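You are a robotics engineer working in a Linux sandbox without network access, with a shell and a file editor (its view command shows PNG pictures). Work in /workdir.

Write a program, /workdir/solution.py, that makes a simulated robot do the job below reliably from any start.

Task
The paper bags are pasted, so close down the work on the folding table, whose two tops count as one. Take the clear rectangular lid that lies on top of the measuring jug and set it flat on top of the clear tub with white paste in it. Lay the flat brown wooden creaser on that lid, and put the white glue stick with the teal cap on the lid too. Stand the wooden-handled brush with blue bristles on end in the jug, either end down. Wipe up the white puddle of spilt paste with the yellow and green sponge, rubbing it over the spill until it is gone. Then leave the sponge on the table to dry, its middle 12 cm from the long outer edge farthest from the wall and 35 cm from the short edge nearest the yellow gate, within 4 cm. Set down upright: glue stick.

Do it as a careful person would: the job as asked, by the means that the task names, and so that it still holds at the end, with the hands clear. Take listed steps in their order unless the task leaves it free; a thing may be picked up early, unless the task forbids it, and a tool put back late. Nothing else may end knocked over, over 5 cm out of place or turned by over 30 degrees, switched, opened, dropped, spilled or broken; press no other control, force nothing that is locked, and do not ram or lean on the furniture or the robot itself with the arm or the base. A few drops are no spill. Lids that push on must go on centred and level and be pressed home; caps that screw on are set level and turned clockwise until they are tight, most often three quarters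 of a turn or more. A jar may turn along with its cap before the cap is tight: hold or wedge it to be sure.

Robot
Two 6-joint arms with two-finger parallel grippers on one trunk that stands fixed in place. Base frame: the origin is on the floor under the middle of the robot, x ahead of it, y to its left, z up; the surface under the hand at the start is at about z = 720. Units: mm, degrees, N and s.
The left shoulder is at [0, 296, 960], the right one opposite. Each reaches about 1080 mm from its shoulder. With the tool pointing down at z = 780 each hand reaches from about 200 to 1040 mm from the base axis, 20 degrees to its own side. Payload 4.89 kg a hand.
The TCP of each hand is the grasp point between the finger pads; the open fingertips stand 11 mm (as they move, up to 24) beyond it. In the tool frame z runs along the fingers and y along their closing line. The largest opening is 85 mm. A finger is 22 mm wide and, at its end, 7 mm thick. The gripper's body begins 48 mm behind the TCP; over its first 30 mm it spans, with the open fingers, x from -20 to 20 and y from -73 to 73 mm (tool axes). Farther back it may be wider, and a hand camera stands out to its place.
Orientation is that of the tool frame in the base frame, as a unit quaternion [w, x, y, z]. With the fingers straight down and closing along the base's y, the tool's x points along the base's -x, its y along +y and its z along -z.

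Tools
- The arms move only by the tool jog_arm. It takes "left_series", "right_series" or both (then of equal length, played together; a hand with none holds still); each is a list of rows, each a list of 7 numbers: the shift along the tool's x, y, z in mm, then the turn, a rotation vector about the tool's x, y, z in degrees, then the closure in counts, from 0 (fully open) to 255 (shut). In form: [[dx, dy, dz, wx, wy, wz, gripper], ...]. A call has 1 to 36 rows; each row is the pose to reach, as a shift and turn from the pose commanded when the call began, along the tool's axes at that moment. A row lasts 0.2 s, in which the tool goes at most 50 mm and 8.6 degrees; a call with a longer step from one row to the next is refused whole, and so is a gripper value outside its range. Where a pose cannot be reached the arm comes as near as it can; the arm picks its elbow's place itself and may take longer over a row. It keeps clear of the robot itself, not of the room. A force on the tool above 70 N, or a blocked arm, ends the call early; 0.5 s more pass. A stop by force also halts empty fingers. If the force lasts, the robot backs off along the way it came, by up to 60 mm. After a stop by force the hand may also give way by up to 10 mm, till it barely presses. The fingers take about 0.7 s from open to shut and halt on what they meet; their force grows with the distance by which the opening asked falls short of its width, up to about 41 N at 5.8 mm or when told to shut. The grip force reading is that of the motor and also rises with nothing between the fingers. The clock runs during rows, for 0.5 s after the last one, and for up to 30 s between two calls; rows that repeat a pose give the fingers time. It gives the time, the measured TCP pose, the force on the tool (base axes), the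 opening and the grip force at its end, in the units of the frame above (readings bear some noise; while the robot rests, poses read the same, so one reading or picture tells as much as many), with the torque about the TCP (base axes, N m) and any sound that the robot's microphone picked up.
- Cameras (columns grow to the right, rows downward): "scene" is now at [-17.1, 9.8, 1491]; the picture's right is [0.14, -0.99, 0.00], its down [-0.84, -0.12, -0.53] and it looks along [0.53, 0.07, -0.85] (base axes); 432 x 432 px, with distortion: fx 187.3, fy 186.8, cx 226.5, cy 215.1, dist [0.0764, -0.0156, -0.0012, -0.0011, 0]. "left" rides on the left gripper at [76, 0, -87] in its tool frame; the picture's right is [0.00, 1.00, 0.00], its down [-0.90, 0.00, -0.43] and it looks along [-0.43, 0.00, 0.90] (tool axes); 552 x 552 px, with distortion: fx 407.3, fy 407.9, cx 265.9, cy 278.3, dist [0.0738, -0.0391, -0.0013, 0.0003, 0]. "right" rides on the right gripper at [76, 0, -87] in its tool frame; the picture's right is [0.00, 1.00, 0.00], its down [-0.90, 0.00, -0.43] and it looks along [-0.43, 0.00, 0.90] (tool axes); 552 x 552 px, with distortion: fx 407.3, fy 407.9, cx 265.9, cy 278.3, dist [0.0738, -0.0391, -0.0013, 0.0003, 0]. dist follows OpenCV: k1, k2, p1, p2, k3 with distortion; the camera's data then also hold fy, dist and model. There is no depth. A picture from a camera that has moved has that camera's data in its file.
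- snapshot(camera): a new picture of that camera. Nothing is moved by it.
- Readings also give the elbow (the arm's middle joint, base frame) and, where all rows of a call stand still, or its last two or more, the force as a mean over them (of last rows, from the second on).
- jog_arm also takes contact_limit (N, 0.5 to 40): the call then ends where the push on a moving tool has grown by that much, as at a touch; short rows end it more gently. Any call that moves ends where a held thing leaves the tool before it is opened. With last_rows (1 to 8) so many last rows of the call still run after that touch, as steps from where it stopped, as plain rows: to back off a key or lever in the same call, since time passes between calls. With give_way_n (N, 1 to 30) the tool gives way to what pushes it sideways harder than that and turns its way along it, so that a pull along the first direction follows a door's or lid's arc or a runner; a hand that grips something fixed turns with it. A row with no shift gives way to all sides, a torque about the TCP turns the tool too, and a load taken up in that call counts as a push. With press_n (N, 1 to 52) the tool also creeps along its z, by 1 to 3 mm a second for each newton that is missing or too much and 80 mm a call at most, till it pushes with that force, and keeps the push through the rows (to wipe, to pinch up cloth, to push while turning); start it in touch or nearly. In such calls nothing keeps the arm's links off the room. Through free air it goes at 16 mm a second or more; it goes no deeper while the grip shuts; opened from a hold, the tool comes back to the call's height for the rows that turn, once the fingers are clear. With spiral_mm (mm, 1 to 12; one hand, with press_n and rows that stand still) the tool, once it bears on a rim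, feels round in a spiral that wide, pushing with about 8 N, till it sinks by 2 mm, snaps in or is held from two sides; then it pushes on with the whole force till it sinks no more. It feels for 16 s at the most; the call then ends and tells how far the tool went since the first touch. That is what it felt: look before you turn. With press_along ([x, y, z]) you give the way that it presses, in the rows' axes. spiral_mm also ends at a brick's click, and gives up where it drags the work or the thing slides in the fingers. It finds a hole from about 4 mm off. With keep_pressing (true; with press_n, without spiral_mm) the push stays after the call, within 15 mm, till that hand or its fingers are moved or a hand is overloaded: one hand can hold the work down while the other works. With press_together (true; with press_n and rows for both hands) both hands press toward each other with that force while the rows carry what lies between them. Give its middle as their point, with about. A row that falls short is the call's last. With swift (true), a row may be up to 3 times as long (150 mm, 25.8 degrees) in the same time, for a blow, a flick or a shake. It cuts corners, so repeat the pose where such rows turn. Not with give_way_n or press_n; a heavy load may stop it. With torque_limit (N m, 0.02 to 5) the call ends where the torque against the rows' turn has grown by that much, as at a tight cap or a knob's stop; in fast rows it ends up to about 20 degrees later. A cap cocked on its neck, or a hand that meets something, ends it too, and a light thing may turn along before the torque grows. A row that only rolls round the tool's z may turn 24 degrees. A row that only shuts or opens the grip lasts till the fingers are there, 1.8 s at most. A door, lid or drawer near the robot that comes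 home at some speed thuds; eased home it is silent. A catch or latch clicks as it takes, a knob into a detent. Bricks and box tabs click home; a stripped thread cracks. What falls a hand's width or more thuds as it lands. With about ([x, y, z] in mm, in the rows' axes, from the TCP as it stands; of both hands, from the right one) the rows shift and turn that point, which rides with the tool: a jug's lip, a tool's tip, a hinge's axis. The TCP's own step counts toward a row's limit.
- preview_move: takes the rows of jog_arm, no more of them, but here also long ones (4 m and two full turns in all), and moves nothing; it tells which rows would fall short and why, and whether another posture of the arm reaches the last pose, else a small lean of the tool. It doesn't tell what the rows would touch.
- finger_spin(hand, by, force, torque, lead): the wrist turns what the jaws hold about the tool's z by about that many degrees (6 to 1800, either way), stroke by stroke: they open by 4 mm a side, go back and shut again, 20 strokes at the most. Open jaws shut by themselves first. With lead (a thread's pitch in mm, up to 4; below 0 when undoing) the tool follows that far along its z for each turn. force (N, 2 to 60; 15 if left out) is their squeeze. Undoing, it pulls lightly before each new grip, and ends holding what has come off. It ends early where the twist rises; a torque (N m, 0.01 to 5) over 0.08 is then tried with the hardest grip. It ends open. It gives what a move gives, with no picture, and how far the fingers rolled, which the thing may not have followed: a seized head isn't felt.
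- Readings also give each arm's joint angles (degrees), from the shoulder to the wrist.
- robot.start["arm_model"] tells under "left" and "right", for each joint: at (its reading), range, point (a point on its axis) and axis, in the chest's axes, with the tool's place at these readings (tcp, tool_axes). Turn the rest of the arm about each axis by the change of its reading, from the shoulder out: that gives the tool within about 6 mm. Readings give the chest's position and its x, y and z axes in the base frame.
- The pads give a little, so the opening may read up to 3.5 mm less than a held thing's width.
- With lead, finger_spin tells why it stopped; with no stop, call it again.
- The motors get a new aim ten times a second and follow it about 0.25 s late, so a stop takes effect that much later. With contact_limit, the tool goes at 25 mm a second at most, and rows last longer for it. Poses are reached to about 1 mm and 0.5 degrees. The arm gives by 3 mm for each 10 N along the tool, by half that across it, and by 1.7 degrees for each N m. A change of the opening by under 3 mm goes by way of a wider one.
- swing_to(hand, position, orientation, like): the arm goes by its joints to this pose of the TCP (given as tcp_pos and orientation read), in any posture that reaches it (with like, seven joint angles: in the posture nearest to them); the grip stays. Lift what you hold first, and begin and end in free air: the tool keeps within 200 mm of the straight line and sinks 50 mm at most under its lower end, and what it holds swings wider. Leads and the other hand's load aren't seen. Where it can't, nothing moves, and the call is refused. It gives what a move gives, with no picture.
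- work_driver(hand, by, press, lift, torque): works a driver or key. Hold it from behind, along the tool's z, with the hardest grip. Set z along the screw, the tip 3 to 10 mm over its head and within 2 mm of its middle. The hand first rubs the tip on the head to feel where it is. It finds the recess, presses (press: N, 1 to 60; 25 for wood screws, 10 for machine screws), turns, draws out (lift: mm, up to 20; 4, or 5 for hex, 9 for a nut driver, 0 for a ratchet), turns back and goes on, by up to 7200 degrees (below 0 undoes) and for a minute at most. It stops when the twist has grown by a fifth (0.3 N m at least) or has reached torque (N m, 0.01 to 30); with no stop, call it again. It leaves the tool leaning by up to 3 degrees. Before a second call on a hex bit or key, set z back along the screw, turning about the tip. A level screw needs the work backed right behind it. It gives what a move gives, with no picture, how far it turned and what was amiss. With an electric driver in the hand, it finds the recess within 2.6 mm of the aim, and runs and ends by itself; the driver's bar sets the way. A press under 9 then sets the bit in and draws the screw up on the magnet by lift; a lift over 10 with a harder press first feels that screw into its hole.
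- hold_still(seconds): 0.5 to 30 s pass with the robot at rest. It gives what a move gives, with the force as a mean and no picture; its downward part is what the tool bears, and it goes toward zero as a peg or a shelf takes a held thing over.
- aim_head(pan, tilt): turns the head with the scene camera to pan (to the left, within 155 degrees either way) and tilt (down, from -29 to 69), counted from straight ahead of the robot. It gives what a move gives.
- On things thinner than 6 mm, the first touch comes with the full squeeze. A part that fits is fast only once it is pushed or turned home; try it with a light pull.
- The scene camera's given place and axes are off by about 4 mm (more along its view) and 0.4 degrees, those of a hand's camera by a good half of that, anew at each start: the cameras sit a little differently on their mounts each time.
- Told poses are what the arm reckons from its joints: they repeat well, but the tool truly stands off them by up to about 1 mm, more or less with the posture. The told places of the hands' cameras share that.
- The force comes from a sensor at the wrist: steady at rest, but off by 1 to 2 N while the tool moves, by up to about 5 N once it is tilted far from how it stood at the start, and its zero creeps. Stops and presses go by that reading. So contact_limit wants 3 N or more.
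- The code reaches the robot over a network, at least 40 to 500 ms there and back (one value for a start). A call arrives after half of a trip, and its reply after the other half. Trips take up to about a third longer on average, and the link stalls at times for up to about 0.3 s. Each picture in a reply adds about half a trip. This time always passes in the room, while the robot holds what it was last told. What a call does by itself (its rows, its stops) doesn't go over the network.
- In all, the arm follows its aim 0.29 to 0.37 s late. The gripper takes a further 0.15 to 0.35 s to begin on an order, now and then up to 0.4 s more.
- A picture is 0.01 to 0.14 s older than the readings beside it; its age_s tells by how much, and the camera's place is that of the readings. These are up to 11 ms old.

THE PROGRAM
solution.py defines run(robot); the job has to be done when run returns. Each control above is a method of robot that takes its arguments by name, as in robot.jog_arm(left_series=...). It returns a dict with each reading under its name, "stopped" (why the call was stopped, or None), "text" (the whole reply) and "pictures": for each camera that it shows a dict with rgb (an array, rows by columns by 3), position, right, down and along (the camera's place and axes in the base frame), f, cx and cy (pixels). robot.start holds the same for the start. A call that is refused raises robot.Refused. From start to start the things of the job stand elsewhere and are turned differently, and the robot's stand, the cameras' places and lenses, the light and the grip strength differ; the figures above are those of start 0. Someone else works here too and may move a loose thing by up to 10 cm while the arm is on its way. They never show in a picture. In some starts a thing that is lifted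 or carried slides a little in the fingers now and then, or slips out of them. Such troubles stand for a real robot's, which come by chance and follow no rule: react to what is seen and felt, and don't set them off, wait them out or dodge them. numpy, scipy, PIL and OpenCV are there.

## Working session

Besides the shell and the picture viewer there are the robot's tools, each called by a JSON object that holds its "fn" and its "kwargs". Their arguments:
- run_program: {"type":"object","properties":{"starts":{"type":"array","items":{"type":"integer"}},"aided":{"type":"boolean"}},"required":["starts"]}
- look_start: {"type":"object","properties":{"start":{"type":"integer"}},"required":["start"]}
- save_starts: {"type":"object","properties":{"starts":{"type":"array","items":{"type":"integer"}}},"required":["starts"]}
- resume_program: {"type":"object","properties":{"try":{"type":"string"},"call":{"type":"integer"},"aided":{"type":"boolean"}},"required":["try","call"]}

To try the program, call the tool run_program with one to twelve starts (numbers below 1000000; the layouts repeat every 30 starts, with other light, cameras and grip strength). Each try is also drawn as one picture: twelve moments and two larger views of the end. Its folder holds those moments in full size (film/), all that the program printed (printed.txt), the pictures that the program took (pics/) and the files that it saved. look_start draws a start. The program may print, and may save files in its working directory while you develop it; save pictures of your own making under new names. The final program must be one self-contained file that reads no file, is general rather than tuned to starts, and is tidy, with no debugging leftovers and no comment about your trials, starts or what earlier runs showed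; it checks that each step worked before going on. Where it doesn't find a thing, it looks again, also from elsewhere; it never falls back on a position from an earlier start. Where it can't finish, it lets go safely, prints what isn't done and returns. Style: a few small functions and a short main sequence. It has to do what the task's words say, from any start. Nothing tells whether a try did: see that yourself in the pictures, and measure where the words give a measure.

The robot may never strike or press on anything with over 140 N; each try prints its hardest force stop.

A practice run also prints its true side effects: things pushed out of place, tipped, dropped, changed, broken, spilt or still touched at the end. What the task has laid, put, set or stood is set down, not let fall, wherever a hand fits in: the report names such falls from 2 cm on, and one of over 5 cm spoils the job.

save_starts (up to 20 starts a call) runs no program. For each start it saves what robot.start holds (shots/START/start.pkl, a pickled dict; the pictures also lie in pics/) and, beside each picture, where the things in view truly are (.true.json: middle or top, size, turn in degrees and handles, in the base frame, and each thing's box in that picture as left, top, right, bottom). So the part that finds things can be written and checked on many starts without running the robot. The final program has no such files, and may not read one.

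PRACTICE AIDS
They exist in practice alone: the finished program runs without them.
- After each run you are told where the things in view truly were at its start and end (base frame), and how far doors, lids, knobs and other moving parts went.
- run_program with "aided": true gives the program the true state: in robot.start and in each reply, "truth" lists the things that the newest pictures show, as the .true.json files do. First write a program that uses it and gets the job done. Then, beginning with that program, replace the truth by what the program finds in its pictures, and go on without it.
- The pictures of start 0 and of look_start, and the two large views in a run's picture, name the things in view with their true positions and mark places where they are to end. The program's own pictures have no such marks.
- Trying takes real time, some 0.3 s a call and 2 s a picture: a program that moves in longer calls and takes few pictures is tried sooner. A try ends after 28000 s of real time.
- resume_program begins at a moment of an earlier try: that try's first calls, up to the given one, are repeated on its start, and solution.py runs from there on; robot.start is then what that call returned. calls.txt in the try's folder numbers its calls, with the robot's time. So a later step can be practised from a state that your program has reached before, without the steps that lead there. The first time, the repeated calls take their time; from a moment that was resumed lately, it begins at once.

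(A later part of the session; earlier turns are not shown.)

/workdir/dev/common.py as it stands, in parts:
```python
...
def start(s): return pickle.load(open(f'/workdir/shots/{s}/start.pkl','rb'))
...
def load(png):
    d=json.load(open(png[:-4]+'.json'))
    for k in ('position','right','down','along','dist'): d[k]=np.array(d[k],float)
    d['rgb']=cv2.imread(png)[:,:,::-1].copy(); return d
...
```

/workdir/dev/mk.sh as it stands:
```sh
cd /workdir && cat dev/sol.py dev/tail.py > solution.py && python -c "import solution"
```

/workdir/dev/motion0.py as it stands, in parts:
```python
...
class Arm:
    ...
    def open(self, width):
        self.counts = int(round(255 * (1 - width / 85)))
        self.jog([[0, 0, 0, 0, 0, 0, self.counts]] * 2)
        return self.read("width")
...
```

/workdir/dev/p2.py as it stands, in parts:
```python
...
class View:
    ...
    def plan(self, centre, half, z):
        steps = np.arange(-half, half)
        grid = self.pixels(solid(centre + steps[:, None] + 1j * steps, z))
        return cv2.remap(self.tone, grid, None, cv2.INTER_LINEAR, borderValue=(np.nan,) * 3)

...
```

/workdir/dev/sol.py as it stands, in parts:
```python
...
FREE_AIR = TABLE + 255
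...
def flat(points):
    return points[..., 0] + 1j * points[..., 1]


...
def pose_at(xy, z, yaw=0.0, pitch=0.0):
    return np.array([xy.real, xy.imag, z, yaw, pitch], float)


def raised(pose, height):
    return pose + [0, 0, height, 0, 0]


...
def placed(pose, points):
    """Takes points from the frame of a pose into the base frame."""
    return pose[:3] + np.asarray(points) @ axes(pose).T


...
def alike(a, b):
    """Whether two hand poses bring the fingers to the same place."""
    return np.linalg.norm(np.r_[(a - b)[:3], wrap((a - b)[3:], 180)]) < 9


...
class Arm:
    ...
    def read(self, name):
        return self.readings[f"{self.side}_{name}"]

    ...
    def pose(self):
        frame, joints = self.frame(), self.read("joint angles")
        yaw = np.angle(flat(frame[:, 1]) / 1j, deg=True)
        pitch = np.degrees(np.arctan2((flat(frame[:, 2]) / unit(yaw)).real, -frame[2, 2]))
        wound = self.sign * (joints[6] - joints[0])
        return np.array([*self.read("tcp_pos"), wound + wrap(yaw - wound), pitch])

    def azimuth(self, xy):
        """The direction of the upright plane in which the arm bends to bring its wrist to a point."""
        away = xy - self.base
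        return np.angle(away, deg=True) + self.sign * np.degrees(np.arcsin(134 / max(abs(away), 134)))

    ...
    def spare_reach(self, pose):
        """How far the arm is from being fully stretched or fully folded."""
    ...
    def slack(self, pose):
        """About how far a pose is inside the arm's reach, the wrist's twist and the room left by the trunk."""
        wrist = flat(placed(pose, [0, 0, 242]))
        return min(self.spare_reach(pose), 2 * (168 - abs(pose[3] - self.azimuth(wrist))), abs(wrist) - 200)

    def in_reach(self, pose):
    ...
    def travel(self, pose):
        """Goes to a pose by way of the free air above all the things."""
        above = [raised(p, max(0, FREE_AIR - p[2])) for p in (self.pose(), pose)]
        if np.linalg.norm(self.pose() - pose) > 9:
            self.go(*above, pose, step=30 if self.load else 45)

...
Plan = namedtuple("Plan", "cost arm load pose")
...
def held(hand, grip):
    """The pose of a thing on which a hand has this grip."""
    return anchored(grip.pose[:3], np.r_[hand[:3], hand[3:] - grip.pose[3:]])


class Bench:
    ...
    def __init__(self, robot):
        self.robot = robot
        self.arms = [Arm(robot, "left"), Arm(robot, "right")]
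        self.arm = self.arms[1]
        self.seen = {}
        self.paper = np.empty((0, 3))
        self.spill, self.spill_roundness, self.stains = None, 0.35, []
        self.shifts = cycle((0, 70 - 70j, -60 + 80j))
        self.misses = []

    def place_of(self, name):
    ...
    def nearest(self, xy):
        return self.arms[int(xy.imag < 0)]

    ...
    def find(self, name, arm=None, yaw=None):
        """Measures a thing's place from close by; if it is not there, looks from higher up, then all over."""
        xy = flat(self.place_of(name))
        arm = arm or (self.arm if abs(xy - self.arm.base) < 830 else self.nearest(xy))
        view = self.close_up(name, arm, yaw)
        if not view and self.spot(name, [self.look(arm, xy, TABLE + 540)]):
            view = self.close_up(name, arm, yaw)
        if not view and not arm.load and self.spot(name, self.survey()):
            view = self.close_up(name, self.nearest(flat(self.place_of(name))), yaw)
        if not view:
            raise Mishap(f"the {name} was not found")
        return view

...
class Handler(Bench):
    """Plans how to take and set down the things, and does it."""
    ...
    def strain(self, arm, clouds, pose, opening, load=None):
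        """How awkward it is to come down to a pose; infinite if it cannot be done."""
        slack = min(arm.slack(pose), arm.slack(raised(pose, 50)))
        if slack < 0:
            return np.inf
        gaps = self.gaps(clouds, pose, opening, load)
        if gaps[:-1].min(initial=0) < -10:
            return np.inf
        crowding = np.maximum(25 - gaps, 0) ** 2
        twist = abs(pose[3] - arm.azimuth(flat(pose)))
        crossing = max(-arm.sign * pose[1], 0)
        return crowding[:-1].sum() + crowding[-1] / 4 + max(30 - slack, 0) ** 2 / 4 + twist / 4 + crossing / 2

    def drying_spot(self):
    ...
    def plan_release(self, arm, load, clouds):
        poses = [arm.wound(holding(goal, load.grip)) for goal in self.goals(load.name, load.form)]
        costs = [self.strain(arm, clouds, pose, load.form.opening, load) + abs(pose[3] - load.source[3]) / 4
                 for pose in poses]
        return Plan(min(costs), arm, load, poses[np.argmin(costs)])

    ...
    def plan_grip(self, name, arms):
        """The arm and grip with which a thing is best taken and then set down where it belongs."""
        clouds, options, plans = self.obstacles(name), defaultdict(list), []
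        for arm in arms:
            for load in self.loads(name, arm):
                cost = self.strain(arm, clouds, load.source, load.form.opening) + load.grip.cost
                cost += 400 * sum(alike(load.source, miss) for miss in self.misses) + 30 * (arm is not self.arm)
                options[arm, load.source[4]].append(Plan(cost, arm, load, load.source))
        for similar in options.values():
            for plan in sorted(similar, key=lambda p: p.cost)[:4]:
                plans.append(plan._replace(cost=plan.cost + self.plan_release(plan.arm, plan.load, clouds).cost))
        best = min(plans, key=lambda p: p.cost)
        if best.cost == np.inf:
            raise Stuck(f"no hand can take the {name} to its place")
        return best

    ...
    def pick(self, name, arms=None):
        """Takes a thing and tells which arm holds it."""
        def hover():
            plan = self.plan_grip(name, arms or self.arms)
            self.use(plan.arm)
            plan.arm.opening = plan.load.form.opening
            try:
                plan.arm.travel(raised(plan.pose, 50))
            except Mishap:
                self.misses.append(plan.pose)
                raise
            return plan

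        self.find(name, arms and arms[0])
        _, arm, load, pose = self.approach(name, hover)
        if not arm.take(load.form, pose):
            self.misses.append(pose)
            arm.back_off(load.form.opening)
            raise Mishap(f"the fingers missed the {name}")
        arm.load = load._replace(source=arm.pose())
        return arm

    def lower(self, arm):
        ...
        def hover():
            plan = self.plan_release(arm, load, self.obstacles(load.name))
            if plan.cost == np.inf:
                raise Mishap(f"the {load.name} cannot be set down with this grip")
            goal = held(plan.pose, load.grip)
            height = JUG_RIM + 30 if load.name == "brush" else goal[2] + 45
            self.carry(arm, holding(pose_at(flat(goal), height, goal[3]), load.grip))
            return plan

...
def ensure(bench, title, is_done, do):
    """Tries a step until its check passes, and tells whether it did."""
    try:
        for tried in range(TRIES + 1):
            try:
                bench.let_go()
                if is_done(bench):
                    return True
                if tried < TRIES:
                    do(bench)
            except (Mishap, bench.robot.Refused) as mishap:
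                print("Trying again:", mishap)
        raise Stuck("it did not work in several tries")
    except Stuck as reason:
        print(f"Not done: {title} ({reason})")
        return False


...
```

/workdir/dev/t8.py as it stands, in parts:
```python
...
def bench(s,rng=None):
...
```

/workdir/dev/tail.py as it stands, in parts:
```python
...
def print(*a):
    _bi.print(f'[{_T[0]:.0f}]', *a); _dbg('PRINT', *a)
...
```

```bash
cd /workdir/dev && cat > t24.py <<'E'
from ik import *
import re
np.set_printoptions(suppress=True,linewidth=200,precision=0)
O=pickle.load(open('/workdir/runs/015_start0/prev.pkl','rb'))
b=Handler(type('R',(),dict(start=start(0))))
rows=[]
for side,p,s,path,t in O:
    if t.startswith('every'): continue
    arm=b.arms[side=='right']
    m=re.search(r'row ([\d, ]+) \(row (\d+): (.*?); short by ([\d.]+) mm and ([\d.]+)',t)
    if not m: print(t[:150]); continue
    rr=[int(x) for x in m.group(1).split(',')]; w=flat(placed(p,[0,0,242])); q=path[int(m.group(2))-1]
    rows.append((m.group(3)[:28],side[0],str(p),f's{s:.0f} rows {rr[0]}-{rr[-1]}/{len(path)} wristbase {abs(w-arm.base):.0f} wrist0 {abs(w):.0f} twist {p[3]-arm.azimuth(w):.0f} at {q} slack {arm.slack(q):.0f} short {m.group(4)} {m.group(5)}'))
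for r in sorted(rows): print(*r)
E
python t24.py
```

```text
joint 3 at its end (1 is at  l [ 382. -231.  905. -188.   45.] s31 rows 25-30/30 wristbase 835 wrist0 607 twist -143 at [ 383. -204. 1070. -181.   43.] slack 29 short 8.0 73.0
joint 3 at its end (1 is at  l [ 856. -185.  747. -190.  -45.] s23 rows 26-26/33 wristbase 851 wrist0 704 twist -157 at [ 839. -161.  979. -183.  -43.] slack 38 short 27.0 304.0
joint 3 at its end (1 is at  l [938. 600. 747. 181. -30.] s20 rows 25-31/31 wristbase 778 wrist0 1013 twist 158 at [938. 600. 975. 181. -30.] slack 20 short 15.0 216.0
joint 3 at its end (1 is at  r [612. 391. 747. 193. -30.] s16 rows 26-26/33 wristbase 895 wrist0 613 twist 141 at [605. 360. 979. 186. -29.] slack 12 short 31.0 319.0
joint 3 at its end (1 is at  r [794. 249. 747. 186. -30.] s12 rows 26-26/32 wristbase 898 wrist0 713 twist 148 at [787. 244. 975. 186. -30.] slack 1 short 25.0 334.0
joint 3 at its end (1 is at  r [937.  57. 747. 182. -30.] s16 rows 25-25/31 wristbase 892 wrist0 818 twist 159 at [935.  56. 975. 182. -30.] slack 0 short 27.0 327.0
joint 6 at its end (1 is at  l [ 271. -304.  747. -229.  -45.] s12 rows 13-19/19 wristbase 602 wrist0 236 twist -162 at [ 299. -161.  995. -186.  -37.] slack 12 short 9.0 52.0
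joint 6 at its end (1 is at  l [ 314.  -12.  905. -198.   75.] s11 rows 27-33/33 wristbase 694 wrist0 543 twist -163 at [ 321.   20. 1071. -184.   70.] slack 24 short 2.0 17.0
joint 6 at its end (1 is at  l [ 345. -303.  747. -187.  -45.] s102 rows 26-32/32 wristbase 711 wrist0 332 twist -117 at [ 345. -303.  975. -187.  -45.] slack 102 short 5.0 52.0
joint 6 at its end (1 is at  l [ 390. -184.  747. -208.    0.] s20 rows 25-34/34 wristbase 688 wrist0 431 twist -158 at [ 393. -115.  986. -186.    0.] slack 56 short 5.0 44.0
joint 6 at its end (1 is at  l [ 471. -412.  747. -223.  -15.] s2 rows 25-36/36 wristbase 870 wrist0 564 twist -167 at [ 463. -267.  992. -186.  -12.] slack 70 short 6.0 49.0
joint 6 at its end (1 is at  l [ 482. -198.  747. -195.  -15.] s43 rows 25-33/33 wristbase 702 wrist0 459 twist -147 at [ 477. -150.  983. -180.  -14.] slack 68 short 4.0 48.0
joint 6 at its end (1 is at  l [ 520. -272.  747. -192.   20.] s19 rows 25-32/32 wristbase 892 wrist0 667 twist -148 at [ 516. -244.  979. -185.   19.] slack 11 short 4.0 43.0
joint 6 at its end (1 is at  l [ 541. -178.  747. -202.  -45.] s25 rows 25-34/34 wristbase 625 wrist0 399 twist -155 at [ 528. -110.  986. -180.  -40.] slack 69 short 3.0 40.0
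joint 6 at its end (1 is at  l [ 564. -249.  747. -183.  -45.] s76 rows 26-32/32 wristbase 740 wrist0 461 twist -130 at [ 564. -249.  975. -183.  -45.] slack 76 short 4.0 42.0
joint 6 at its end (1 is at  l [ 593.   71.  747. -181.   20.] s12 rows 25-31/31 wristbase 708 wrist0 679 twist -162 at [ 593.   71.  975. -181.   20.] slack 12 short 2.0 23.0
joint 6 at its end (1 is at  l [252. 465. 905. 192.  60.] s15 rows 26-31/31 wristbase 407 wrist0 684 twist 160 at [ 258.  464. 1070.  185.   58.] slack 22 short 2.0 24.0
joint 6 at its end (1 is at  l [290. 632. 905. 224.  60.] s4 rows 25-35/35 wristbase 522 wrist0 894 twist 166 at [ 315.  598. 1072.  181.   48.] slack 52 short 2.0 40.0
joint 6 at its end (1 is at  l [410. 470. 905. 184.  60.] s8 rows 26-30/30 wristbase 563 wrist0 787 twist 164 at [ 410.  470. 1070.  184.   60.] slack 8 short 1.0 16.0
joint 6 at its end (1 is at  l [426. 641. 905. 194.  75.] s22 rows 27-32/32 wristbase 655 wrist0 955 twist 157 at [ 426.  635. 1070.  187.   72.] slack 31 short 1.0 17.0
joint 6 at its end (1 is at  l [435. 581. 905. 180.  75.] s30 rows 27-31/31 wristbase 630 wrist0 887 twist 153 at [ 435.  581. 1070.  180.   75.] slack 30 short 1.0 15.0
joint 6 at its end (1 is at  l [479. 464. 905. 180.  60.] s8 rows 26-30/30 wristbase 630 wrist0 830 twist 164 at [ 479.  464. 1070.  180.   60.] slack 8 short 2.0 15.0
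joint 6 at its end (1 is at  l [531. 612. 747. 206. -15.] s3 rows 25-34/34 wristbase 446 wrist0 753 twist 167 at [519. 595. 986. 184. -13.] slack 51 short 2.0 39.0
joint 6 at its end (1 is at  l [571. 585. 747. 191.   0.] s19 rows 25-32/32 wristbase 537 wrist0 818 twist 159 at [565. 580. 979. 184.   0.] slack 33 short 2.0 33.0
joint 6 at its end (1 is at  l [803. 605. 747. 193. -45.] s5 rows 26-33/33 wristbase 595 wrist0 852 twist 166 at [789. 599. 979. 186. -43.] slack 23 short 1.0 21.0
joint 6 at its end (1 is at  r [ 285. -603.  747. -218.   20.] s20 rows 25-36/36 wristbase 373 wrist0 742 twist -158 at [ 307. -579.  992. -181.   17.] slack 71 short 2.0 55.0
joint 6 at its end (1 is at  r [ 342. -138.  905.  182.   75.] s5 rows 27-31/31 wristbase 592 wrist0 591 twist 166 at [ 342. -138. 1070.  182.   75.] slack 5 short 2.0 10.0
joint 6 at its end (1 is at  r [ 471. -581.  747. -192.   20.] s21 rows 25-32/32 wristbase 523 wrist0 814 twist -158 at [ 469. -576.  979. -185.   19.] slack 33 short 3.0 34.0
joint 6 at its end (1 is at  r [ 509. -621.  747. -202.  -45.] s32 rows 25-34/34 wristbase 321 wrist0 658 twist -152 at [ 500. -603.  986. -180.  -40.] slack 88 short 3.0 44.0
joint 6 at its end (1 is at  r [292. 439. 747. 229. -30.] s17 rows 12-18/18 wristbase 783 wrist0 407 twist 160 at [316. 265. 995. 184. -24.] slack 99 short 11.0 59.0
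joint 6 at its end (1 is at  r [328.  67. 747. 194.   0.] s43 rows 25-32/32 wristbase 556 wrist0 334 twist 147 at [331.  47. 979. 186.  -0.] slack 54 short 3.0 43.0
joint 6 at its end (1 is at  r [355. 170. 747. 215. -45.] s22 rows 26-36/36 wristbase 517 wrist0 226 twist 157 at [363.  86. 989. 186. -39.] slack 23 short 4.0 44.0
joint 6 at its end (1 is at  r [362. 358. 747. 204. -15.] s53 rows 25-34/34 wristbase 792 wrist0 451 twist 141 at [368. 271. 986. 182. -13.] slack 91 short 6.0 59.0
joint 6 at its end (1 is at  r [402. 101. 905. 197.  60.] s17 rows 26-32/32 wristbase 795 wrist0 624 twist 159 at [ 403.   61. 1071.  183.   56.] slack 34 short 3.0 27.0
joint 6 at its end (1 is at  r [413. 199. 747. 201. -30.] s45 rows 26-34/34 wristbase 624 wrist0 338 twist 146 at [413. 152. 982. 186. -28.] slack 71 short 4.0 45.0
joint 6 at its end (1 is at  r [420. 378. 747. 206. -15.] s43 rows 25-34/34 wristbase 829 wrist0 505 twist 146 at [420. 289. 986. 184. -13.] slack 82 short 5.0 54.0
joint 6 at its end (1 is at  r [434. 146. 747. 213. -15.] s2 rows 25-35/35 wristbase 622 wrist0 398 twist 167 at [432.  63. 989. 184. -13.] slack 54 short 3.0 41.0
joint 6 at its end (1 is at  r [437. 122. 747. 188.   0.] s47 rows 25-32/32 wristbase 660 wrist0 454 twist 145 at [436.  99. 979. 181.  -0.] slack 58 short 4.0 45.0
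joint 6 at its end (1 is at  r [449.  54. 905. 187.  60.] s22 rows 27-31/31 wristbase 778 wrist0 661 twist 157 at [ 449.   54. 1070.  187.   60.] slack 22 short 2.0 21.0
joint 6 at its end (1 is at  r [462.   2. 747. 191.  20.] s15 rows 25-32/32 wristbase 652 wrist0 544 twist 160 at [461. -15. 979. 183.  19.] slack 25 short 3.0 30.0
joint 6 at its end (1 is at  r [524. 404. 747. 208. -15.] s23 rows 25-34/34 wristbase 894 wrist0 600 twist 154 at [513. 311. 986. 186. -13.] slack 52 short 5.0 49.0
joint 6 at its end (1 is at  r [529.  -8. 905. 182.  60.] s15 rows 26-30/30 wristbase 798 wrist0 738 twist 160 at [ 529.   -8. 1070.  182.   60.] slack 11 short 2.0 18.0
joint 6 at its end (1 is at  r [582.  62. 747. 195.  20.] s7 rows 25-33/33 wristbase 785 wrist0 668 twist 165 at [570.  24. 983. 180.  19.] slack 29 short 3.0 31.0
joint 6 at its end (1 is at  r [654. 208. 747. 199. -15.] s17 rows 25-33/33 wristbase 810 wrist0 624 twist 160 at [637. 159. 983. 184. -14.] slack 44 short 3.0 37.0
joint 6 at its end (1 is at  r [664. 304. 747. 204. -30.] s17 rows 25-34/34 wristbase 836 wrist0 610 twist 160 at [638. 222. 986. 182. -27.] slack 59 short 4.0 41.0
the arm would meet the other l [ 262. -436.  747.   14.   20.] s34 rows 24-27/27 wristbase 884 wrist0 491 twist 88 at [ 262. -436.  861.   14.   20.] slack 26 short 29.0 0.0
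the arm would meet the other l [ 267. -197.  747. -177.  -45.] s27 rows 23-31/31 wristbase 627 wrist0 227 twist -103 at [ 279. -144.  983. -163.  -41.] slack 30 short 7.0 2.0
the arm would meet the other l [ 280. -462.  747.  -35.    0.] s8 rows 19-27/27 wristbase 909 wrist0 540 twist 33 at [ 293. -374.  985.  -31.    0.] slack 46 short 17.0 1.0
the arm would meet the other l [ 282. -223.  747. -157.  -45.] s114 rows 21-28/28 wristbase 712 wrist0 314 twist -83 at [ 288. -192.  980. -150.  -43.] slack 110 short 16.0 4.0
the arm would meet the other l [ 303. -261.  747.  -37.  -45.] s18 rows 17-23/23 wristbase 872 wrist0 571 twist 18 at [ 293. -244.  975.  -37.  -45.] slack 1 short 6.0 1.0
the arm would meet the other l [ 308. -191.  905.    7.   60.] s39 rows 15-19/19 wristbase 639 wrist0 239 twist 81 at [ 308. -191. 1070.    7.   60.] slack 39 short 39.0 4.0
the arm would meet the other l [ 317. -459.  747.   25.  -45.] s14 rows 20-27/27 wristbase 905 wrist0 609 twist 80 at [ 322. -416.  980.   24.  -43.] slack 17 short 13.0 1.0
the arm would meet the other l [ 325. -535.  747.  -67.   20.] s5 rows 22-26/29 wristbase 909 wrist0 544 twist -1 at [ 329. -492.  980.  -64.   19.] slack 14 short 19.0 1.0
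the arm would meet the other l [ 357. -391.  905.  -24.   60.] s147 rows 19-23/23 wristbase 732 wrist0 347 twist 47 at [ 357. -391. 1070.  -24.   60.] slack 138 short 20.0 1.0
the arm would meet the other l [ 361. -465.  905.   -8.   45.] s32 rows 21-25/25 wristbase 871 wrist0 481 twist 64 at [ 361. -465. 1070.   -8.   45.] slack 5 short 8.0 0.0
the arm would meet the other l [ 421. -353.  747.   46.   20.] s31 rows 19-25/25 wristbase 886 wrist0 550 twist 107 at [ 418. -348.  975.   46.   20.] slack 0 short 24.0 2.0
the arm would meet the other l [ 496. -446.  905.  -12.   60.] s35 rows 21-21/25 wristbase 855 wrist0 497 twist 53 at [ 496. -446. 1070.  -12.   60.] slack 20 short 6.0 0.0
the arm would meet the other l [ 500. -307.  747. -137.  -30.] s35 rows 19-25/25 wristbase 883 wrist0 567 twist -79 at [ 500. -307.  975. -137.  -30.] slack 2 short 41.0 7.0
the arm would meet the other r [ 371.  278.  747. -101.   20.] s18 rows 18-23/23 wristbase 845 wrist0 528 twist -159 at [ 371.  278.  937. -101.   20.] slack 18 short 20.0 0.0
the arm would meet the other r [265.  37. 905. -60.  75.] s75 rows 13-17/17 wristbase 664 wrist0 280 twist -130 at [ 265.   37. 1070.  -60.   75.] slack 75 short 35.0 6.0
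the arm would meet the other r [268. 350. 905. -31.  60.] s12 rows 15-23/23 wristbase 878 wrist0 465 twist -110 at [ 300.  179. 1072.  -24.   47.] slack 88 short 8.0 1.0
the arm would meet the other r [271. 436. 747. 166. -30.] s30 rows 25-29/29 wristbase 890 wrist0 490 twist 91 at [271. 436. 899. 166. -30.] slack 17 short 8.0 0.0
the arm would meet the other r [284. 422. 905.  59.  45.] s138 rows 22-24/24 wristbase 709 wrist0 338 twist -9 at [284. 422. 988.  59.  45.] slack 138 short 4.0 0.0
the arm would meet the other r [341. 336. 747. 124. -30.] s31 rows 24-24/24 wristbase 881 wrist0 514 twist 57 at [341. 336. 747. 124. -30.] slack 35 short 36.0 0.0
the arm would meet the other r [354. 242. 905.   2.  45.] s98 rows 20-20/20 wristbase 666 wrist0 298 twist -65 at [354. 242. 905.   2.  45.] slack 98 short 13.0 0.0
the arm would meet the other r [400. 499. 747.  86.  20.] s15 rows 21-28/28 wristbase 901 wrist0 573 twist 27 at [401. 455. 980.  82.  19.] slack 24 short 37.0 3.0
the arm would meet the other r [474. 336. 905.  14.  75.] s133 rows 20-22/22 wristbase 724 wrist0 373 twist -50 at [474. 336. 988.  14.  75.] slack 138 short 37.0 0.0
the arm would meet the other r [532. 539. 905.  52.  60.] s6 rows 23-27/27 wristbase 865 wrist0 550 twist -6 at [ 528.  533. 1070.   52.   60.] slack 1 short 37.0 3.0
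the arm would meet the other r [563. 416. 905.  24.  45.] s50 rows 21-24/24 wristbase 842 wrist0 534 twist -33 at [ 563.  416. 1029.   24.   45.] slack 37 short 22.0 0.0
the arm would meet the other r [636. 204. 905. -40.  60.] s47 rows 18-20/20 wristbase 864 wrist0 583 twist -92 at [636. 204. 988. -40.  60.] slack 41 short 28.0 0.0
the arm would meet the robot l [ 261. -219.  747.  100.  -45.] s27 rows 22-22/22 wristbase 500 wrist0 236 twist 154 at [ 261. -219.  747.  100.  -45.] slack 27 short 5.0 0.0
the arm would meet the robot l [279. 472. 905. -43.  75.] s5 rows 6-16/16 wristbase 216 wrist0 639 twist -158 at [ 349.  466. 1075.  -21.   38.] slack 132 short 12.0 8.0
the arm would meet the robot l [353. 481. 905.   2.  45.] s9 rows 6-11/11 wristbase 134 wrist0 509 twist -113 at [ 362.  478. 1071.    2.   39.] slack 110 short 10.0 6.0
the arm would meet the robot l [383. 501. 905.  82.  75.] s34 rows 14-19/19 wristbase 328 wrist0 443 twist 86 at [ 385.  498. 1071.   77.   70.] slack 70 short 5.0 10.0
the arm would meet the robot r [ 252. -403.  905.   63.   45.] s12 rows 7-15/15 wristbase 177 wrist0 582 twist 162 at [ 313. -423. 1074.   40.   29.] slack 110 short 14.0 6.0
the arm would meet the robot r [ 258. -580.  905.   43.   75.] s30 rows 14-16/16 wristbase 321 wrist0 745 twist 153 at [ 258. -580.  988.   43.   75.] slack 30 short 12.0 0.0
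the arm would meet the robot r [ 334. -313.  905.  -52.   60.] s19 rows 12-15/15 wristbase 309 wrist0 253 twist -89 at [ 334. -313. 1029.  -52.   60.] slack 53 short 9.0 0.0
the arm would meet the robot r [ 345. -403.  905.   10.   45.] s2 rows 6-11/11 wristbase 117 wrist0 467 twist 106 at [ 356. -411. 1071.    8.   39.] slack 118 short 9.0 5.0
the arm would meet the robot r [ 522. -322.  905.  -63.   60.] s168 rows 12-16/16 wristbase 464 wrist0 448 twist -84 at [ 522. -322. 1070.  -63.   60.] slack 168 short 8.0 4.0
the arm would meet the robot r [264. 277. 905.   9.  75.] s45 rows 15-21/21 wristbase 663 wrist0 245 twist -72 at [ 282.  190. 1071.    7.   66.] slack -27 short 22.0 2.0
the arm would meet the robot r [378. 130. 905. -18.  60.] s64 rows 14-18/18 wristbase 626 wrist0 264 twist -85 at [ 378.  130. 1070.  -18.   60.] slack 64 short 24.0 3.0
the arm would meet the robot r [400.  17. 905. -22.  75.] s11 rows 10-15/15 wristbase 540 wrist0 211 twist -85 at [ 402.  -26. 1071.  -20.   68.] slack -2 short 43.0 7.0
the arm would meet the robot r [486. 242. 905. -10.  75.] s161 rows 14-20/20 wristbase 728 wrist0 380 twist -74 at [ 477.  154. 1071.   -9.   66.] slack 120 short 14.0 1.0
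```

```bash
cd /workdir && python - <<'E'
s=open('dev/sol.py').read()
def rep(a,b,n=1):
    global s
    assert s.count(a)==n,(s.count(a),a)
    s=s.replace(a,b)
rep('''        """About how far a pose is inside the arm's reach, the wrist's twist and the room left by the trunk."""
        wrist = flat(placed(pose, [0, 0, 242]))
        return min(self.spare_reach(pose), 2 * (168 - abs(pose[3] - self.azimuth(wrist))), abs(wrist) - 200)
''','''        """About how far a pose is inside the reach, the wrist's twist and the room left by trunk and other arm."""
        wrist = flat(placed(pose, [0, 0, 242]))
        apart = min(max(xy.real - 580, self.sign * xy.imag + 200) for xy in (wrist, flat(pose)))
        return min(self.spare_reach(pose), 2 * (168 - abs(pose[3] - self.azimuth(wrist))), abs(wrist) - 200, apart)
''')
rep('''        arm = arm or (self.arm if abs(xy - self.arm.base) < 830 else self.nearest(xy))
''','''        arm = arm or (self.arm if self.arm.slack(pose_at(xy, FREE_AIR + 100)) > 50 else self.nearest(xy))
''')
rep('''        self.misses = []
''','''        self.aim, self.misses = np.zeros(5), []
''')
rep('''        twist = abs(pose[3] - arm.azimuth(flat(pose)))
        crossing = max(-arm.sign * pose[1], 0)
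        return crowding[:-1].sum() + crowding[-1] / 4 + max(30 - slack, 0) ** 2 / 4 + twist / 4 + crossing / 2
''','''        tight = crowding[:-1].sum() + crowding[-1] / 4 + max(30 - slack, 0) ** 2 / 4
        twist, crossing = abs(pose[3] - arm.azimuth(flat(pose))), max(-arm.sign * pose[1], 0)
        return tight + twist / 4 + crossing / 2 + 400 * sum(alike(pose, miss) for miss in self.misses)
''')
rep('''abs(pose[3] - load.source[3]) / 4''','''abs(pose[3] - load.source[3]) / 8''')
rep('''                cost += 400 * sum(alike(load.source, miss) for miss in self.misses) + 30 * (arm is not self.arm)
                options[arm, load.source[4]].append(Plan(cost, arm, load, load.source))
''','''                options[arm, load.source[4]].append(Plan(cost + 30 * (arm is not self.arm), arm, load, load.source))
''')
rep('''            plan.arm.opening = plan.load.form.opening
            try:
                plan.arm.travel(raised(plan.pose, 50))
            except Mishap:
                self.misses.append(plan.pose)
                raise
            return plan
''','''            self.aim, plan.arm.opening = plan.pose, plan.load.form.opening
            plan.arm.travel(raised(plan.pose, 50))
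            return plan
''')
rep('''            self.misses.append(pose)
            arm.back_off''','''            arm.back_off''')
rep('''            goal = held(plan.pose, load.grip)
''','''            self.aim, goal = plan.pose, held(plan.pose, load.grip)
''')
rep('''                print("Trying again:", mishap)
''','''                print("Trying again:", mishap)
                bench.misses.append(bench.aim)
''')
open('dev/sol.py','w').write(s)
E
cd dev && cat > t25.py <<'E'
from ik import *
import re
O=pickle.load(open('/workdir/runs/015_start0/prev.pkl','rb'))
b=Handler(type('R',(),dict(start=start(0))))
import collections
C=collections.Counter()
for side,p,s,path,t in O:
    arm=b.arms[side=='right']; kind='ok' if t.startswith('every') else 'other' if 'other arm' in t else 'body' if 'body' in t else 'wrap'
    ok=min(arm.slack(p),arm.slack(raised(p,50)))>=0
    C[kind,ok]+=1
    if kind=='other' and ok: print(side,p,arm.slack(p))
print(sorted(C.items()))
for arm in b.arms[:1]:
    for x in range(300,950,100): print(x,[int(arm.slack(pose_at(x+1j*y,FREE_AIR+100))>50) for y in range(-400,500,50)])
E
python t25.py; python t8.py | cut -c1-300 | awk -F'|' '{print $1,"|",$4}'
```

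```text
[(('body', np.False_), 3), (('body', np.True_), 10), (('ok', np.False_), 40), (('ok', np.True_), 397), (('other', np.False_), 25), (('wrap', np.False_), 12), (('wrap', np.True_), 33)]
300 [0, 0, 0, 0, 0, 0, 1, 1, 1, 1, 1, 1, 1, 1, 1, 1, 1, 1]
400 [0, 0, 0, 0, 0, 0, 1, 1, 1, 1, 1, 1, 1, 1, 1, 1, 1, 1]
500 [0, 0, 0, 0, 0, 0, 1, 1, 1, 1, 1, 1, 1, 1, 1, 1, 1, 1]
600 [0, 0, 0, 0, 0, 0, 1, 1, 1, 1, 1, 1, 1, 1, 1, 1, 1, 1]
700 [0, 0, 0, 0, 0, 0, 0, 0, 1, 1, 1, 1, 1, 1, 1, 1, 1, 1]
800 [0, 0, 0, 0, 0, 0, 0, 0, 0, 0, 0, 0, 1, 1, 1, 1, 1, 1]
900 [0, 0, 0, 0, 0, 0, 0, 0, 0, 0, 0, 0, 0, 0, 0, 0, 0, 0]
0 lid r c993 y-113>7 p0 w2 g10/7>11 s99>99      |  bru r c1305 y-148>-15 p-45 w35 g66/60>3 s23>99 
1 lid r c1097 y85>83 p0 w2 g8/6>11 s99>77       |  bru r c970 y38>0 p-30 w17 g30/93>22 s99>28   
2 lid r c987 y8>88 p0 w2 g9/7>11 s99>50         |  bru r c1073 y86>0 p-30 w17 g17/99>22 s33>99  
3 lid r c970 y-59>-2 p0 w2 g10/7>11 s99>39      |  bru r c1176 y194>0 p-30 w17 g99/99>22 s6>99  
4 lid r c1041 y79>74 p0 w2 g9/7>11 s99>96       |  bru r c998 y-98>0 p-30 w17 g97/60>22 s58>99  
5 lid r c996 y-63>-12 p0 w2 g9/7>11 s99>99      |  bru r c1233 y-94>-15 p-45 w17 g20/0>23 s99>99 
6 lid r c990 y-30>-79 p0 w2 g9/7>11 s99>99      |  bru r c1014 y-133>-15 p-30 w17 g90/99>22 s60>99 
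7 lid r c1062 y-79>-64 p0 w2 g9/7>11 s99>90     |  bru r c999 y107>15 p-30 w17 g43/43>22 s67>99 
8 lid r c1061 y103>-36 p0 w2 g9/7>11 s99>65     |  bru r c1000 y129>15 p-30 w17 g47/55>22 s99>99 
9 lid r c1005 y102>46 p0 w2 g9/7>11 s99>99      |  bru r c993 y-102>0 p-30 w17 g71/48>22 s73>91 
10 lid r c991 y105>57 p0 w2 g10/7>11 s99>99      |  bru r c1004 y119>0 p-30 w17 g85/66>22 s58>57 
11 lid r c1052 y58>91 p0 w2 g8/6>11 s99>99       |  bru r c1064 y-137>-15 p-30 w17 g18/65>22 s28>87 
12 lid r c1001 y88>122 p0 w2 g10/7>11 s99>99     |  bru r c997 y-104>-0 p-30 w17 g74/53>22 s99>99 
13 lid r c1027 y90>90 p0 w2 g9/7>11 s99>99       |  bru r c1126 y-126>0 p-30 w17 g77/41>12 s21>99 
14 lid r c1013 y91>48 p0 w2 g9/7>11 s99>99       |  bru r c1036 y-132>-15 p-30 w17 g99/77>22 s19>99 
15 lid r c1048 y112>104 p0 w2 g9/7>11 s99>99     |  bru r c1275 y-111>0 p-45 w35 g79/65>1 s52>99 
16 lid r c950 y-4>22 p0 w2 g10/7>11 s99>61       |  bru r c1000 y-88>-15 p-30 w17 g41/73>22 s99>99 
17 lid r c999 y15>77 p0 w2 g9/7>11 s99>51        |  bru r c995 y85>45 p-30 w17 g29/95>22 s99>40  
18 lid r c997 y20>101 p0 w2 g9/7>11 s99>99       |  bru r c1010 y-87>-45 p-30 w17 g22/57>21 s68>70 
19 lid r c1050 y81>90 p0 w2 g9/6>11 s99>99       |  bru r c1000 y103>-0 p-30 w17 g96/99>22 s63>99 
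20 lid r c1015 y-62>61 p0 w2 g9/7>11 s99>99      |  bru r c1143 y-73>-15 p-30 w17 g31/0>22 s99>99 
21 lid r c986 y76>83 p0 w2 g9/7>11 s99>99        |  bru r c1259 y70>0 p-45 w35 g51/29>1 s99>28   
22 lid r c982 y-92>11 p0 w2 g10/7>11 s99>99      |  bru r c1013 y148>-15 p-30 w17 g32/76>22 s99>34 
23 lid r c993 y-57>-16 p0 w2 g9/6>11 s99>99      |  bru r c993 y88>-0 p-30 w17 g53/50>22 s99>99  
24 lid r c1002 y94>76 p0 w2 g10/7>11 s99>46      |  bru r c1008 y-113>0 p-30 w17 g62/26>22 s70>99 
25 lid r c1010 y37>16 p0 w2 g9/7>11 s99>99       |  bru r c1020 y173>0 p-30 w17 g32/50>22 s50>72 
26 lid r c1006 y103>-23 p0 w2 g9/7>11 s99>99     |  bru r c1047 y64>-0 p-30 w17 g31/9>22 s99>86  
27 lid r c1026 y118>90 p0 w2 g9/7>11 s99>99      |  bru r c1339 y2>0 p-30 w17 g14/-5>22 s99>61   
28 lid r c965 y-18>21 p0 w2 g9/8>11 s99>99       |  bru r c978 y-16>-30 p-30 w17 g40/21>22 s99>60 
29 lid r c1014 y43>67 p0 w2 g10/6>11 s99>99      |  bru r c1265 y104>0 p-45 w35 g37/88>1 s99>99  
```

```bash
cd /workdir && sh dev/mk.sh && echo ok
```

```text
ok
```

{"fn": "run_program", "kwargs": {"starts": [30,45,51,56,57,48,59,33,35,37,38,40]}}

```text
start 30: the program ran to its end; ended at 322 s after 138 calls; force stops 0; side effects: none; picture: runs/016_start30/film.png
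truly, at the start (base frame, mm): tub lid middle [593.0, -364.0, 868.0], turned 67.0 degrees; paste tub middle [646.0, 68.0, 747.0], turned -173.0 degrees; wooden creaser middle [626.0, 226.0, 724.0], turned 30.0 degrees; glue stick middle [854.0, 260.0, 768.0], turned 28.0 degrees; paste brush middle [557.0, -116.0, 726.0], turned -148.0 degrees; measuring jug middle [599.0, -351.0, 792.0], turned 67.0 degrees; sponge middle [385.0, -2.0, 736.0]; folding table top [761.0, 150.0, 720.0], turned -90.0 degrees
truly, at the end (base frame, mm): tub lid middle [645.0, 68.0, 777.0], turned -173.0 degrees; paste tub middle [646.0, 68.0, 747.0], turned -173.0 degrees; wooden creaser middle [616.0, 62.0, 781.0], turned -62.0 degrees; glue stick middle [695.0, 99.0, 825.0], turned 5.0 degrees; paste brush middle [628.0, -365.0, 823.0], turned 179.0 degrees; measuring jug middle [598.0, -350.0, 792.0], turned 67.0 degrees; sponge middle [460.0, -98.0, 736.0]; folding table top [761.0, 150.0, 720.0], turned -90.0 degrees
[196] Trying again: the fingers missed the brush

start 45: the program ran to its end; ended at 310 s after 116 calls; force stops 0; side effects: none; picture: runs/016_start45/film.png
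truly, at the start (base frame, mm): tub lid middle [648.0, -187.0, 868.0], turned -68.0 degrees; paste tub middle [750.0, 92.0, 747.0], turned -76.0 degrees; wooden creaser middle [635.0, 329.0, 724.0], turned -100.0 degrees; glue stick middle [674.0, 225.0, 768.0], turned -99.0 degrees; paste brush middle [483.0, -266.0, 726.0], turned -111.0 degrees; measuring jug middle [653.0, -201.0, 792.0], turned -68.0 degrees; sponge middle [572.0, 92.0, 736.0]; folding table top [811.0, 150.0, 720.0], turned -90.0 degrees
truly, at the end (base frame, mm): tub lid middle [752.0, 92.0, 777.0], turned -76.0 degrees; paste tub middle [750.0, 92.0, 747.0], turned -76.0 degrees; wooden creaser middle [749.0, 64.0, 781.0], turned -54.0 degrees; glue stick middle [710.0, 136.0, 825.0], turned -24.0 degrees; paste brush middle [679.0, -186.0, 823.0], turned -1.0 degrees; measuring jug middle [651.0, -201.0, 792.0], turned -68.0 degrees; sponge middle [500.0, -99.0, 736.0]; folding table top [811.0, 150.0, 720.0], turned -90.0 degrees

start 51: the program ran to its end; ended at 313 s after 116 calls; force stops 0; side effects: none; picture: runs/016_start51/film.png
truly, at the start (base frame, mm): tub lid middle [542.0, -351.0, 868.0], turned 76.0 degrees; paste tub middle [689.0, -29.0, 747.0], turned -97.0 degrees; wooden creaser middle [833.0, 290.0, 724.0], turned -129.0 degrees; glue stick middle [624.0, 385.0, 768.0], turned -73.0 degrees; paste brush middle [370.0, -291.0, 726.0], turned 70.0 degrees; measuring jug middle [545.0, -337.0, 792.0], turned 76.0 degrees; sponge middle [366.0, 89.0, 736.0]; folding table top [761.0, 150.0, 720.0], turned -90.0 degrees
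truly, at the end (base frame, mm): tub lid middle [690.0, -29.0, 777.0], turned 83.0 degrees; paste tub middle [689.0, -29.0, 747.0], turned -97.0 degrees; wooden creaser middle [698.0, -5.0, 781.0], turned 135.0 degrees; glue stick middle [660.0, -82.0, 825.0], turned -140.0 degrees; paste brush middle [574.0, -354.0, 823.0], turned 1.0 degrees; measuring jug middle [544.0, -337.0, 792.0], turned 76.0 degrees; sponge middle [457.0, -101.0, 736.0]; folding table top [761.0, 150.0, 720.0], turned -90.0 degrees

start 56: the program ran to its end; ended at 328 s after 116 calls; force stops 0; side effects: none; picture: runs/016_start56/film.png
truly, at the start (base frame, mm): tub lid middle [615.0, -336.0, 868.0], turned -77.0 degrees; paste tub middle [702.0, 5.0, 747.0], turned 157.0 degrees; wooden creaser middle [665.0, 229.0, 724.0], turned -41.0 degrees; glue stick middle [756.0, 136.0, 768.0], turned 176.0 degrees; paste brush middle [449.0, -305.0, 726.0], turned -116.0 degrees; measuring jug middle [618.0, -350.0, 792.0], turned -77.0 degrees; sponge middle [448.0, 17.0, 736.0]; folding table top [811.0, 100.0, 720.0], turned -90.0 degrees
truly, at the end (base frame, mm): tub lid middle [703.0, 6.0, 777.0], turned 156.0 degrees; paste tub middle [702.0, 5.0, 747.0], turned 157.0 degrees; wooden creaser middle [677.0, 19.0, 781.0], turned -61.0 degrees; glue stick middle [764.0, 7.0, 825.0], turned -178.0 degrees; paste brush middle [650.0, -336.0, 823.0], turned 177.0 degrees; measuring jug middle [618.0, -350.0, 792.0], turned -77.0 degrees; sponge middle [509.0, -151.0, 736.0]; folding table top [811.0, 100.0, 720.0], turned -90.0 degrees
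[318] Not done: creaser on the lid (the lid is not on the tub)
[318] Not done: glue stick on the lid (the lid is not on the tub)

start 57: the program ran to its end; ended at 317 s after 126 calls; force stops 0; side effects: none; picture: runs/016_start57/film.png
truly, at the start (base frame, mm): tub lid middle [553.0, -251.0, 868.0], turned -62.0 degrees; paste tub middle [684.0, 20.0, 747.0], turned 90.0 degrees; wooden creaser middle [571.0, 317.0, 724.0], turned 97.0 degrees; glue stick middle [864.0, 289.0, 768.0], turned 20.0 degrees; paste brush middle [411.0, -109.0, 726.0], turned -178.0 degrees; measuring jug middle [560.0, -264.0, 792.0], turned -62.0 degrees; sponge middle [495.0, 15.0, 736.0]; folding table top [761.0, 150.0, 720.0], turned -90.0 degrees
truly, at the end (base frame, mm): tub lid middle [684.0, 21.0, 777.0], turned -90.0 degrees; paste tub middle [684.0, 20.0, 747.0], turned 90.0 degrees; wooden creaser middle [686.0, 46.0, 781.0], turned 114.0 degrees; glue stick middle [659.0, -32.0, 825.0], turned -35.0 degrees; paste brush middle [590.0, -239.0, 824.0], turned 13.0 degrees; measuring jug middle [560.0, -264.0, 792.0], turned -62.0 degrees; sponge middle [456.0, -101.0, 736.0]; folding table top [761.0, 150.0, 720.0], turned -90.0 degrees
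[185] Trying again: the fingers missed the brush

start 48: the program ran to its end; ended at 292 s after 116 calls; force stops 0; side effects: none; picture: runs/016_start48/film.png
truly, at the start (base frame, mm): tub lid middle [494.0, -374.0, 868.0], turned -160.0 degrees; paste tub middle [642.0, -14.0, 747.0], turned 101.0 degrees; wooden creaser middle [710.0, 227.0, 724.0], turned 122.0 degrees; glue stick middle [670.0, 343.0, 768.0], turned 167.0 degrees; paste brush middle [357.0, -19.0, 726.0], turned 93.0 degrees; measuring jug middle [480.0, -379.0, 792.0], turned -160.0 degrees; sponge middle [462.0, -62.0, 736.0]; folding table top [761.0, 150.0, 720.0], turned -90.0 degrees
truly, at the end (base frame, mm): tub lid middle [644.0, -15.0, 777.0], turned -79.0 degrees; paste tub middle [642.0, -14.0, 747.0], turned 101.0 degrees; wooden creaser middle [640.0, 10.0, 781.0], turned 124.0 degrees; glue stick middle [679.0, -62.0, 825.0], turned 119.0 degrees; paste brush middle [524.0, -393.0, 823.0], turned 148.0 degrees; measuring jug middle [480.0, -379.0, 792.0], turned -160.0 degrees; sponge middle [459.0, -102.0, 736.0]; folding table top [761.0, 150.0, 720.0], turned -90.0 degrees

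start 59: the program ran to its end; ended at 305 s after 116 calls; force stops 0; side effects: none; picture: runs/016_start59/film.png
truly, at the start (base frame, mm): tub lid middle [614.0, -260.0, 868.0], turned 42.0 degrees; paste tub middle [655.0, 66.0, 747.0], turned 67.0 degrees; wooden creaser middle [619.0, 347.0, 724.0], turned 5.0 degrees; glue stick middle [806.0, 285.0, 768.0], turned -1.0 degrees; paste brush middle [442.0, -127.0, 726.0], turned 104.0 degrees; measuring jug middle [625.0, -250.0, 792.0], turned 42.0 degrees; sponge middle [473.0, 122.0, 736.0]; folding table top [811.0, 200.0, 720.0], turned -90.0 degrees
truly, at the end (base frame, mm): tub lid middle [658.0, 64.0, 777.0], turned 66.0 degrees; paste tub middle [655.0, 66.0, 747.0], turned 67.0 degrees; wooden creaser middle [646.0, 41.0, 781.0], turned -61.0 degrees; glue stick middle [656.0, 123.0, 825.0], turned 35.0 degrees; paste brush middle [656.0, -252.0, 826.0], turned 12.0 degrees; measuring jug middle [625.0, -250.0, 792.0], turned 42.0 degrees; sponge middle [510.0, -48.0, 736.0]; folding table top [811.0, 200.0, 720.0], turned -90.0 degrees

start 33: the program ran to its end; ended at 402 s after 136 calls; force stops 0; side effects: none; picture: runs/016_start33/film.png
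truly, at the start (base frame, mm): tub lid middle [672.0, -358.0, 868.0], turned -59.0 degrees; paste tub middle [880.0, -36.0, 747.0], turned -2.0 degrees; wooden creaser middle [563.0, 361.0, 724.0], turned 56.0 degrees; glue stick middle [717.0, 148.0, 768.0], turned -35.0 degrees; paste brush middle [516.0, -77.0, 726.0], turned 14.0 degrees; measuring jug middle [680.0, -371.0, 792.0], turned -59.0 degrees; sponge middle [623.0, 84.0, 736.0]; folding table top [861.0, 150.0, 720.0], turned -90.0 degrees
truly, at the end (base frame, mm): tub lid middle [880.0, -35.0, 777.0], turned -3.0 degrees; paste tub middle [880.0, -36.0, 747.0], turned -2.0 degrees; wooden creaser middle [851.0, -31.0, 781.0], turned -68.0 degrees; glue stick middle [934.0, -13.0, 825.0], turned -8.0 degrees; paste brush middle [705.0, -355.0, 823.0], turned 1.0 degrees; measuring jug middle [679.0, -370.0, 792.0], turned -59.0 degrees; sponge middle [557.0, -98.0, 736.0]; folding table top [861.0, 150.0, 720.0], turned -90.0 degrees
[240] Trying again: the fingers missed the brush

start 35: the program ran to its end; ended at 311 s after 116 calls; force stops 0; side effects: none; picture: runs/016_start35/film.png
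truly, at the start (base frame, mm): tub lid middle [624.0, -325.0, 868.0], turned -63.0 degrees; paste tub middle [680.0, -29.0, 747.0], turned -12.0 degrees; wooden creaser middle [624.0, 459.0, 724.0], turned -118.0 degrees; glue stick middle [765.0, 129.0, 768.0], turned 78.0 degrees; paste brush middle [502.0, -282.0, 726.0], turned 86.0 degrees; measuring jug middle [630.0, -338.0, 792.0], turned -63.0 degrees; sponge middle [674.0, 141.0, 736.0]; folding table top [811.0, 150.0, 720.0], turned -90.0 degrees
truly, at the end (base frame, mm): tub lid middle [680.0, -28.0, 777.0], turned 168.0 degrees; paste tub middle [680.0, -29.0, 747.0], turned -12.0 degrees; wooden creaser middle [650.0, -18.0, 781.0], turned -79.0 degrees; glue stick middle [737.0, -18.0, 825.0], turned 97.0 degrees; paste brush middle [660.0, -324.0, 823.0], turned 179.0 degrees; measuring jug middle [631.0, -338.0, 792.0], turned -63.0 degrees; sponge middle [506.0, -98.0, 736.0]; folding table top [811.0, 150.0, 720.0], turned -90.0 degrees

start 37: the program ran to its end; ended at 281 s after 119 calls; force stops 0; side effects: none; picture: runs/016_start37/film.png
truly, at the start (base frame, mm): tub lid middle [663.0, -87.0, 868.0], turned -79.0 degrees; paste tub middle [757.0, 134.0, 747.0], turned -64.0 degrees; wooden creaser middle [736.0, 316.0, 724.0], turned -59.0 degrees; glue stick middle [832.0, 308.0, 768.0], turned -177.0 degrees; paste brush middle [500.0, -67.0, 726.0], turned -73.0 degrees; measuring jug middle [666.0, -101.0, 792.0], turned -79.0 degrees; sponge middle [592.0, 136.0, 736.0]; folding table top [811.0, 200.0, 720.0], turned -90.0 degrees
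truly, at the end (base frame, mm): tub lid middle [757.0, 135.0, 777.0], turned -65.0 degrees; paste tub middle [757.0, 134.0, 747.0], turned -64.0 degrees; wooden creaser middle [742.0, 158.0, 781.0], turned -42.0 degrees; glue stick middle [759.0, 74.0, 825.0], turned 148.0 degrees; paste brush middle [697.0, -78.0, 823.0], turned -165.0 degrees; measuring jug middle [665.0, -102.0, 792.0], turned -79.0 degrees; sponge middle [503.0, -48.0, 736.0]; folding table top [811.0, 200.0, 720.0], turned -90.0 degrees

start 38: the program ran to its end; ended at 307 s after 116 calls; force stops 0; side effects: none; picture: runs/016_start38/film.png
truly, at the start (base frame, mm): tub lid middle [708.0, -108.0, 868.0], turned -77.0 degrees; paste tub middle [778.0, 146.0, 747.0], turned 144.0 degrees; wooden creaser middle [719.0, 357.0, 724.0], turned 176.0 degrees; glue stick middle [862.0, 342.0, 768.0], turned -27.0 degrees; paste brush middle [529.0, -140.0, 726.0], turned -51.0 degrees; measuring jug middle [711.0, -122.0, 792.0], turned -77.0 degrees; sponge middle [559.0, 65.0, 736.0]; folding table top [861.0, 200.0, 720.0], turned -90.0 degrees
truly, at the end (base frame, mm): tub lid middle [780.0, 148.0, 777.0], turned 143.0 degrees; paste tub middle [778.0, 146.0, 747.0], turned 144.0 degrees; wooden creaser middle [761.0, 164.0, 781.0], turned 138.0 degrees; glue stick middle [838.0, 135.0, 825.0], turned -34.0 degrees; paste brush middle [750.0, -93.0, 826.0], turned -163.0 degrees; measuring jug middle [712.0, -122.0, 792.0], turned -78.0 degrees; sponge middle [561.0, -55.0, 736.0]; folding table top [861.0, 200.0, 720.0], turned -90.0 degrees

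start 40: the program ran to its end; ended at 366 s after 139 calls; force stops 0; side effects: none; picture: runs/016_start40/film.png
truly, at the start (base frame, mm): tub lid middle [583.0, -321.0, 868.0], turned -75.0 degrees; paste tub middle [688.0, 37.0, 747.0], turned 57.0 degrees; wooden creaser middle [588.0, 380.0, 724.0], turned 163.0 degrees; glue stick middle [767.0, 296.0, 768.0], turned -60.0 degrees; paste brush middle [388.0, -330.0, 726.0], turned -61.0 degrees; measuring jug middle [587.0, -335.0, 792.0], turned -75.0 degrees; sponge middle [450.0, -24.0, 736.0]; folding table top [761.0, 100.0, 720.0], turned -90.0 degrees
truly, at the end (base frame, mm): tub lid middle [691.0, 35.0, 777.0], turned -123.0 degrees; paste tub middle [688.0, 37.0, 747.0], turned 57.0 degrees; wooden creaser middle [709.0, 54.0, 781.0], turned 142.0 degrees; glue stick middle [641.0, 2.0, 825.0], turned -3.0 degrees; paste brush middle [621.0, -319.0, 824.0], turned -178.0 degrees; measuring jug middle [587.0, -335.0, 792.0], turned -75.0 degrees; sponge middle [451.0, -148.0, 736.0]; folding table top [761.0, 100.0, 720.0], turned -90.0 degrees
[92] Trying again: the lid slipped out of the fingers
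```

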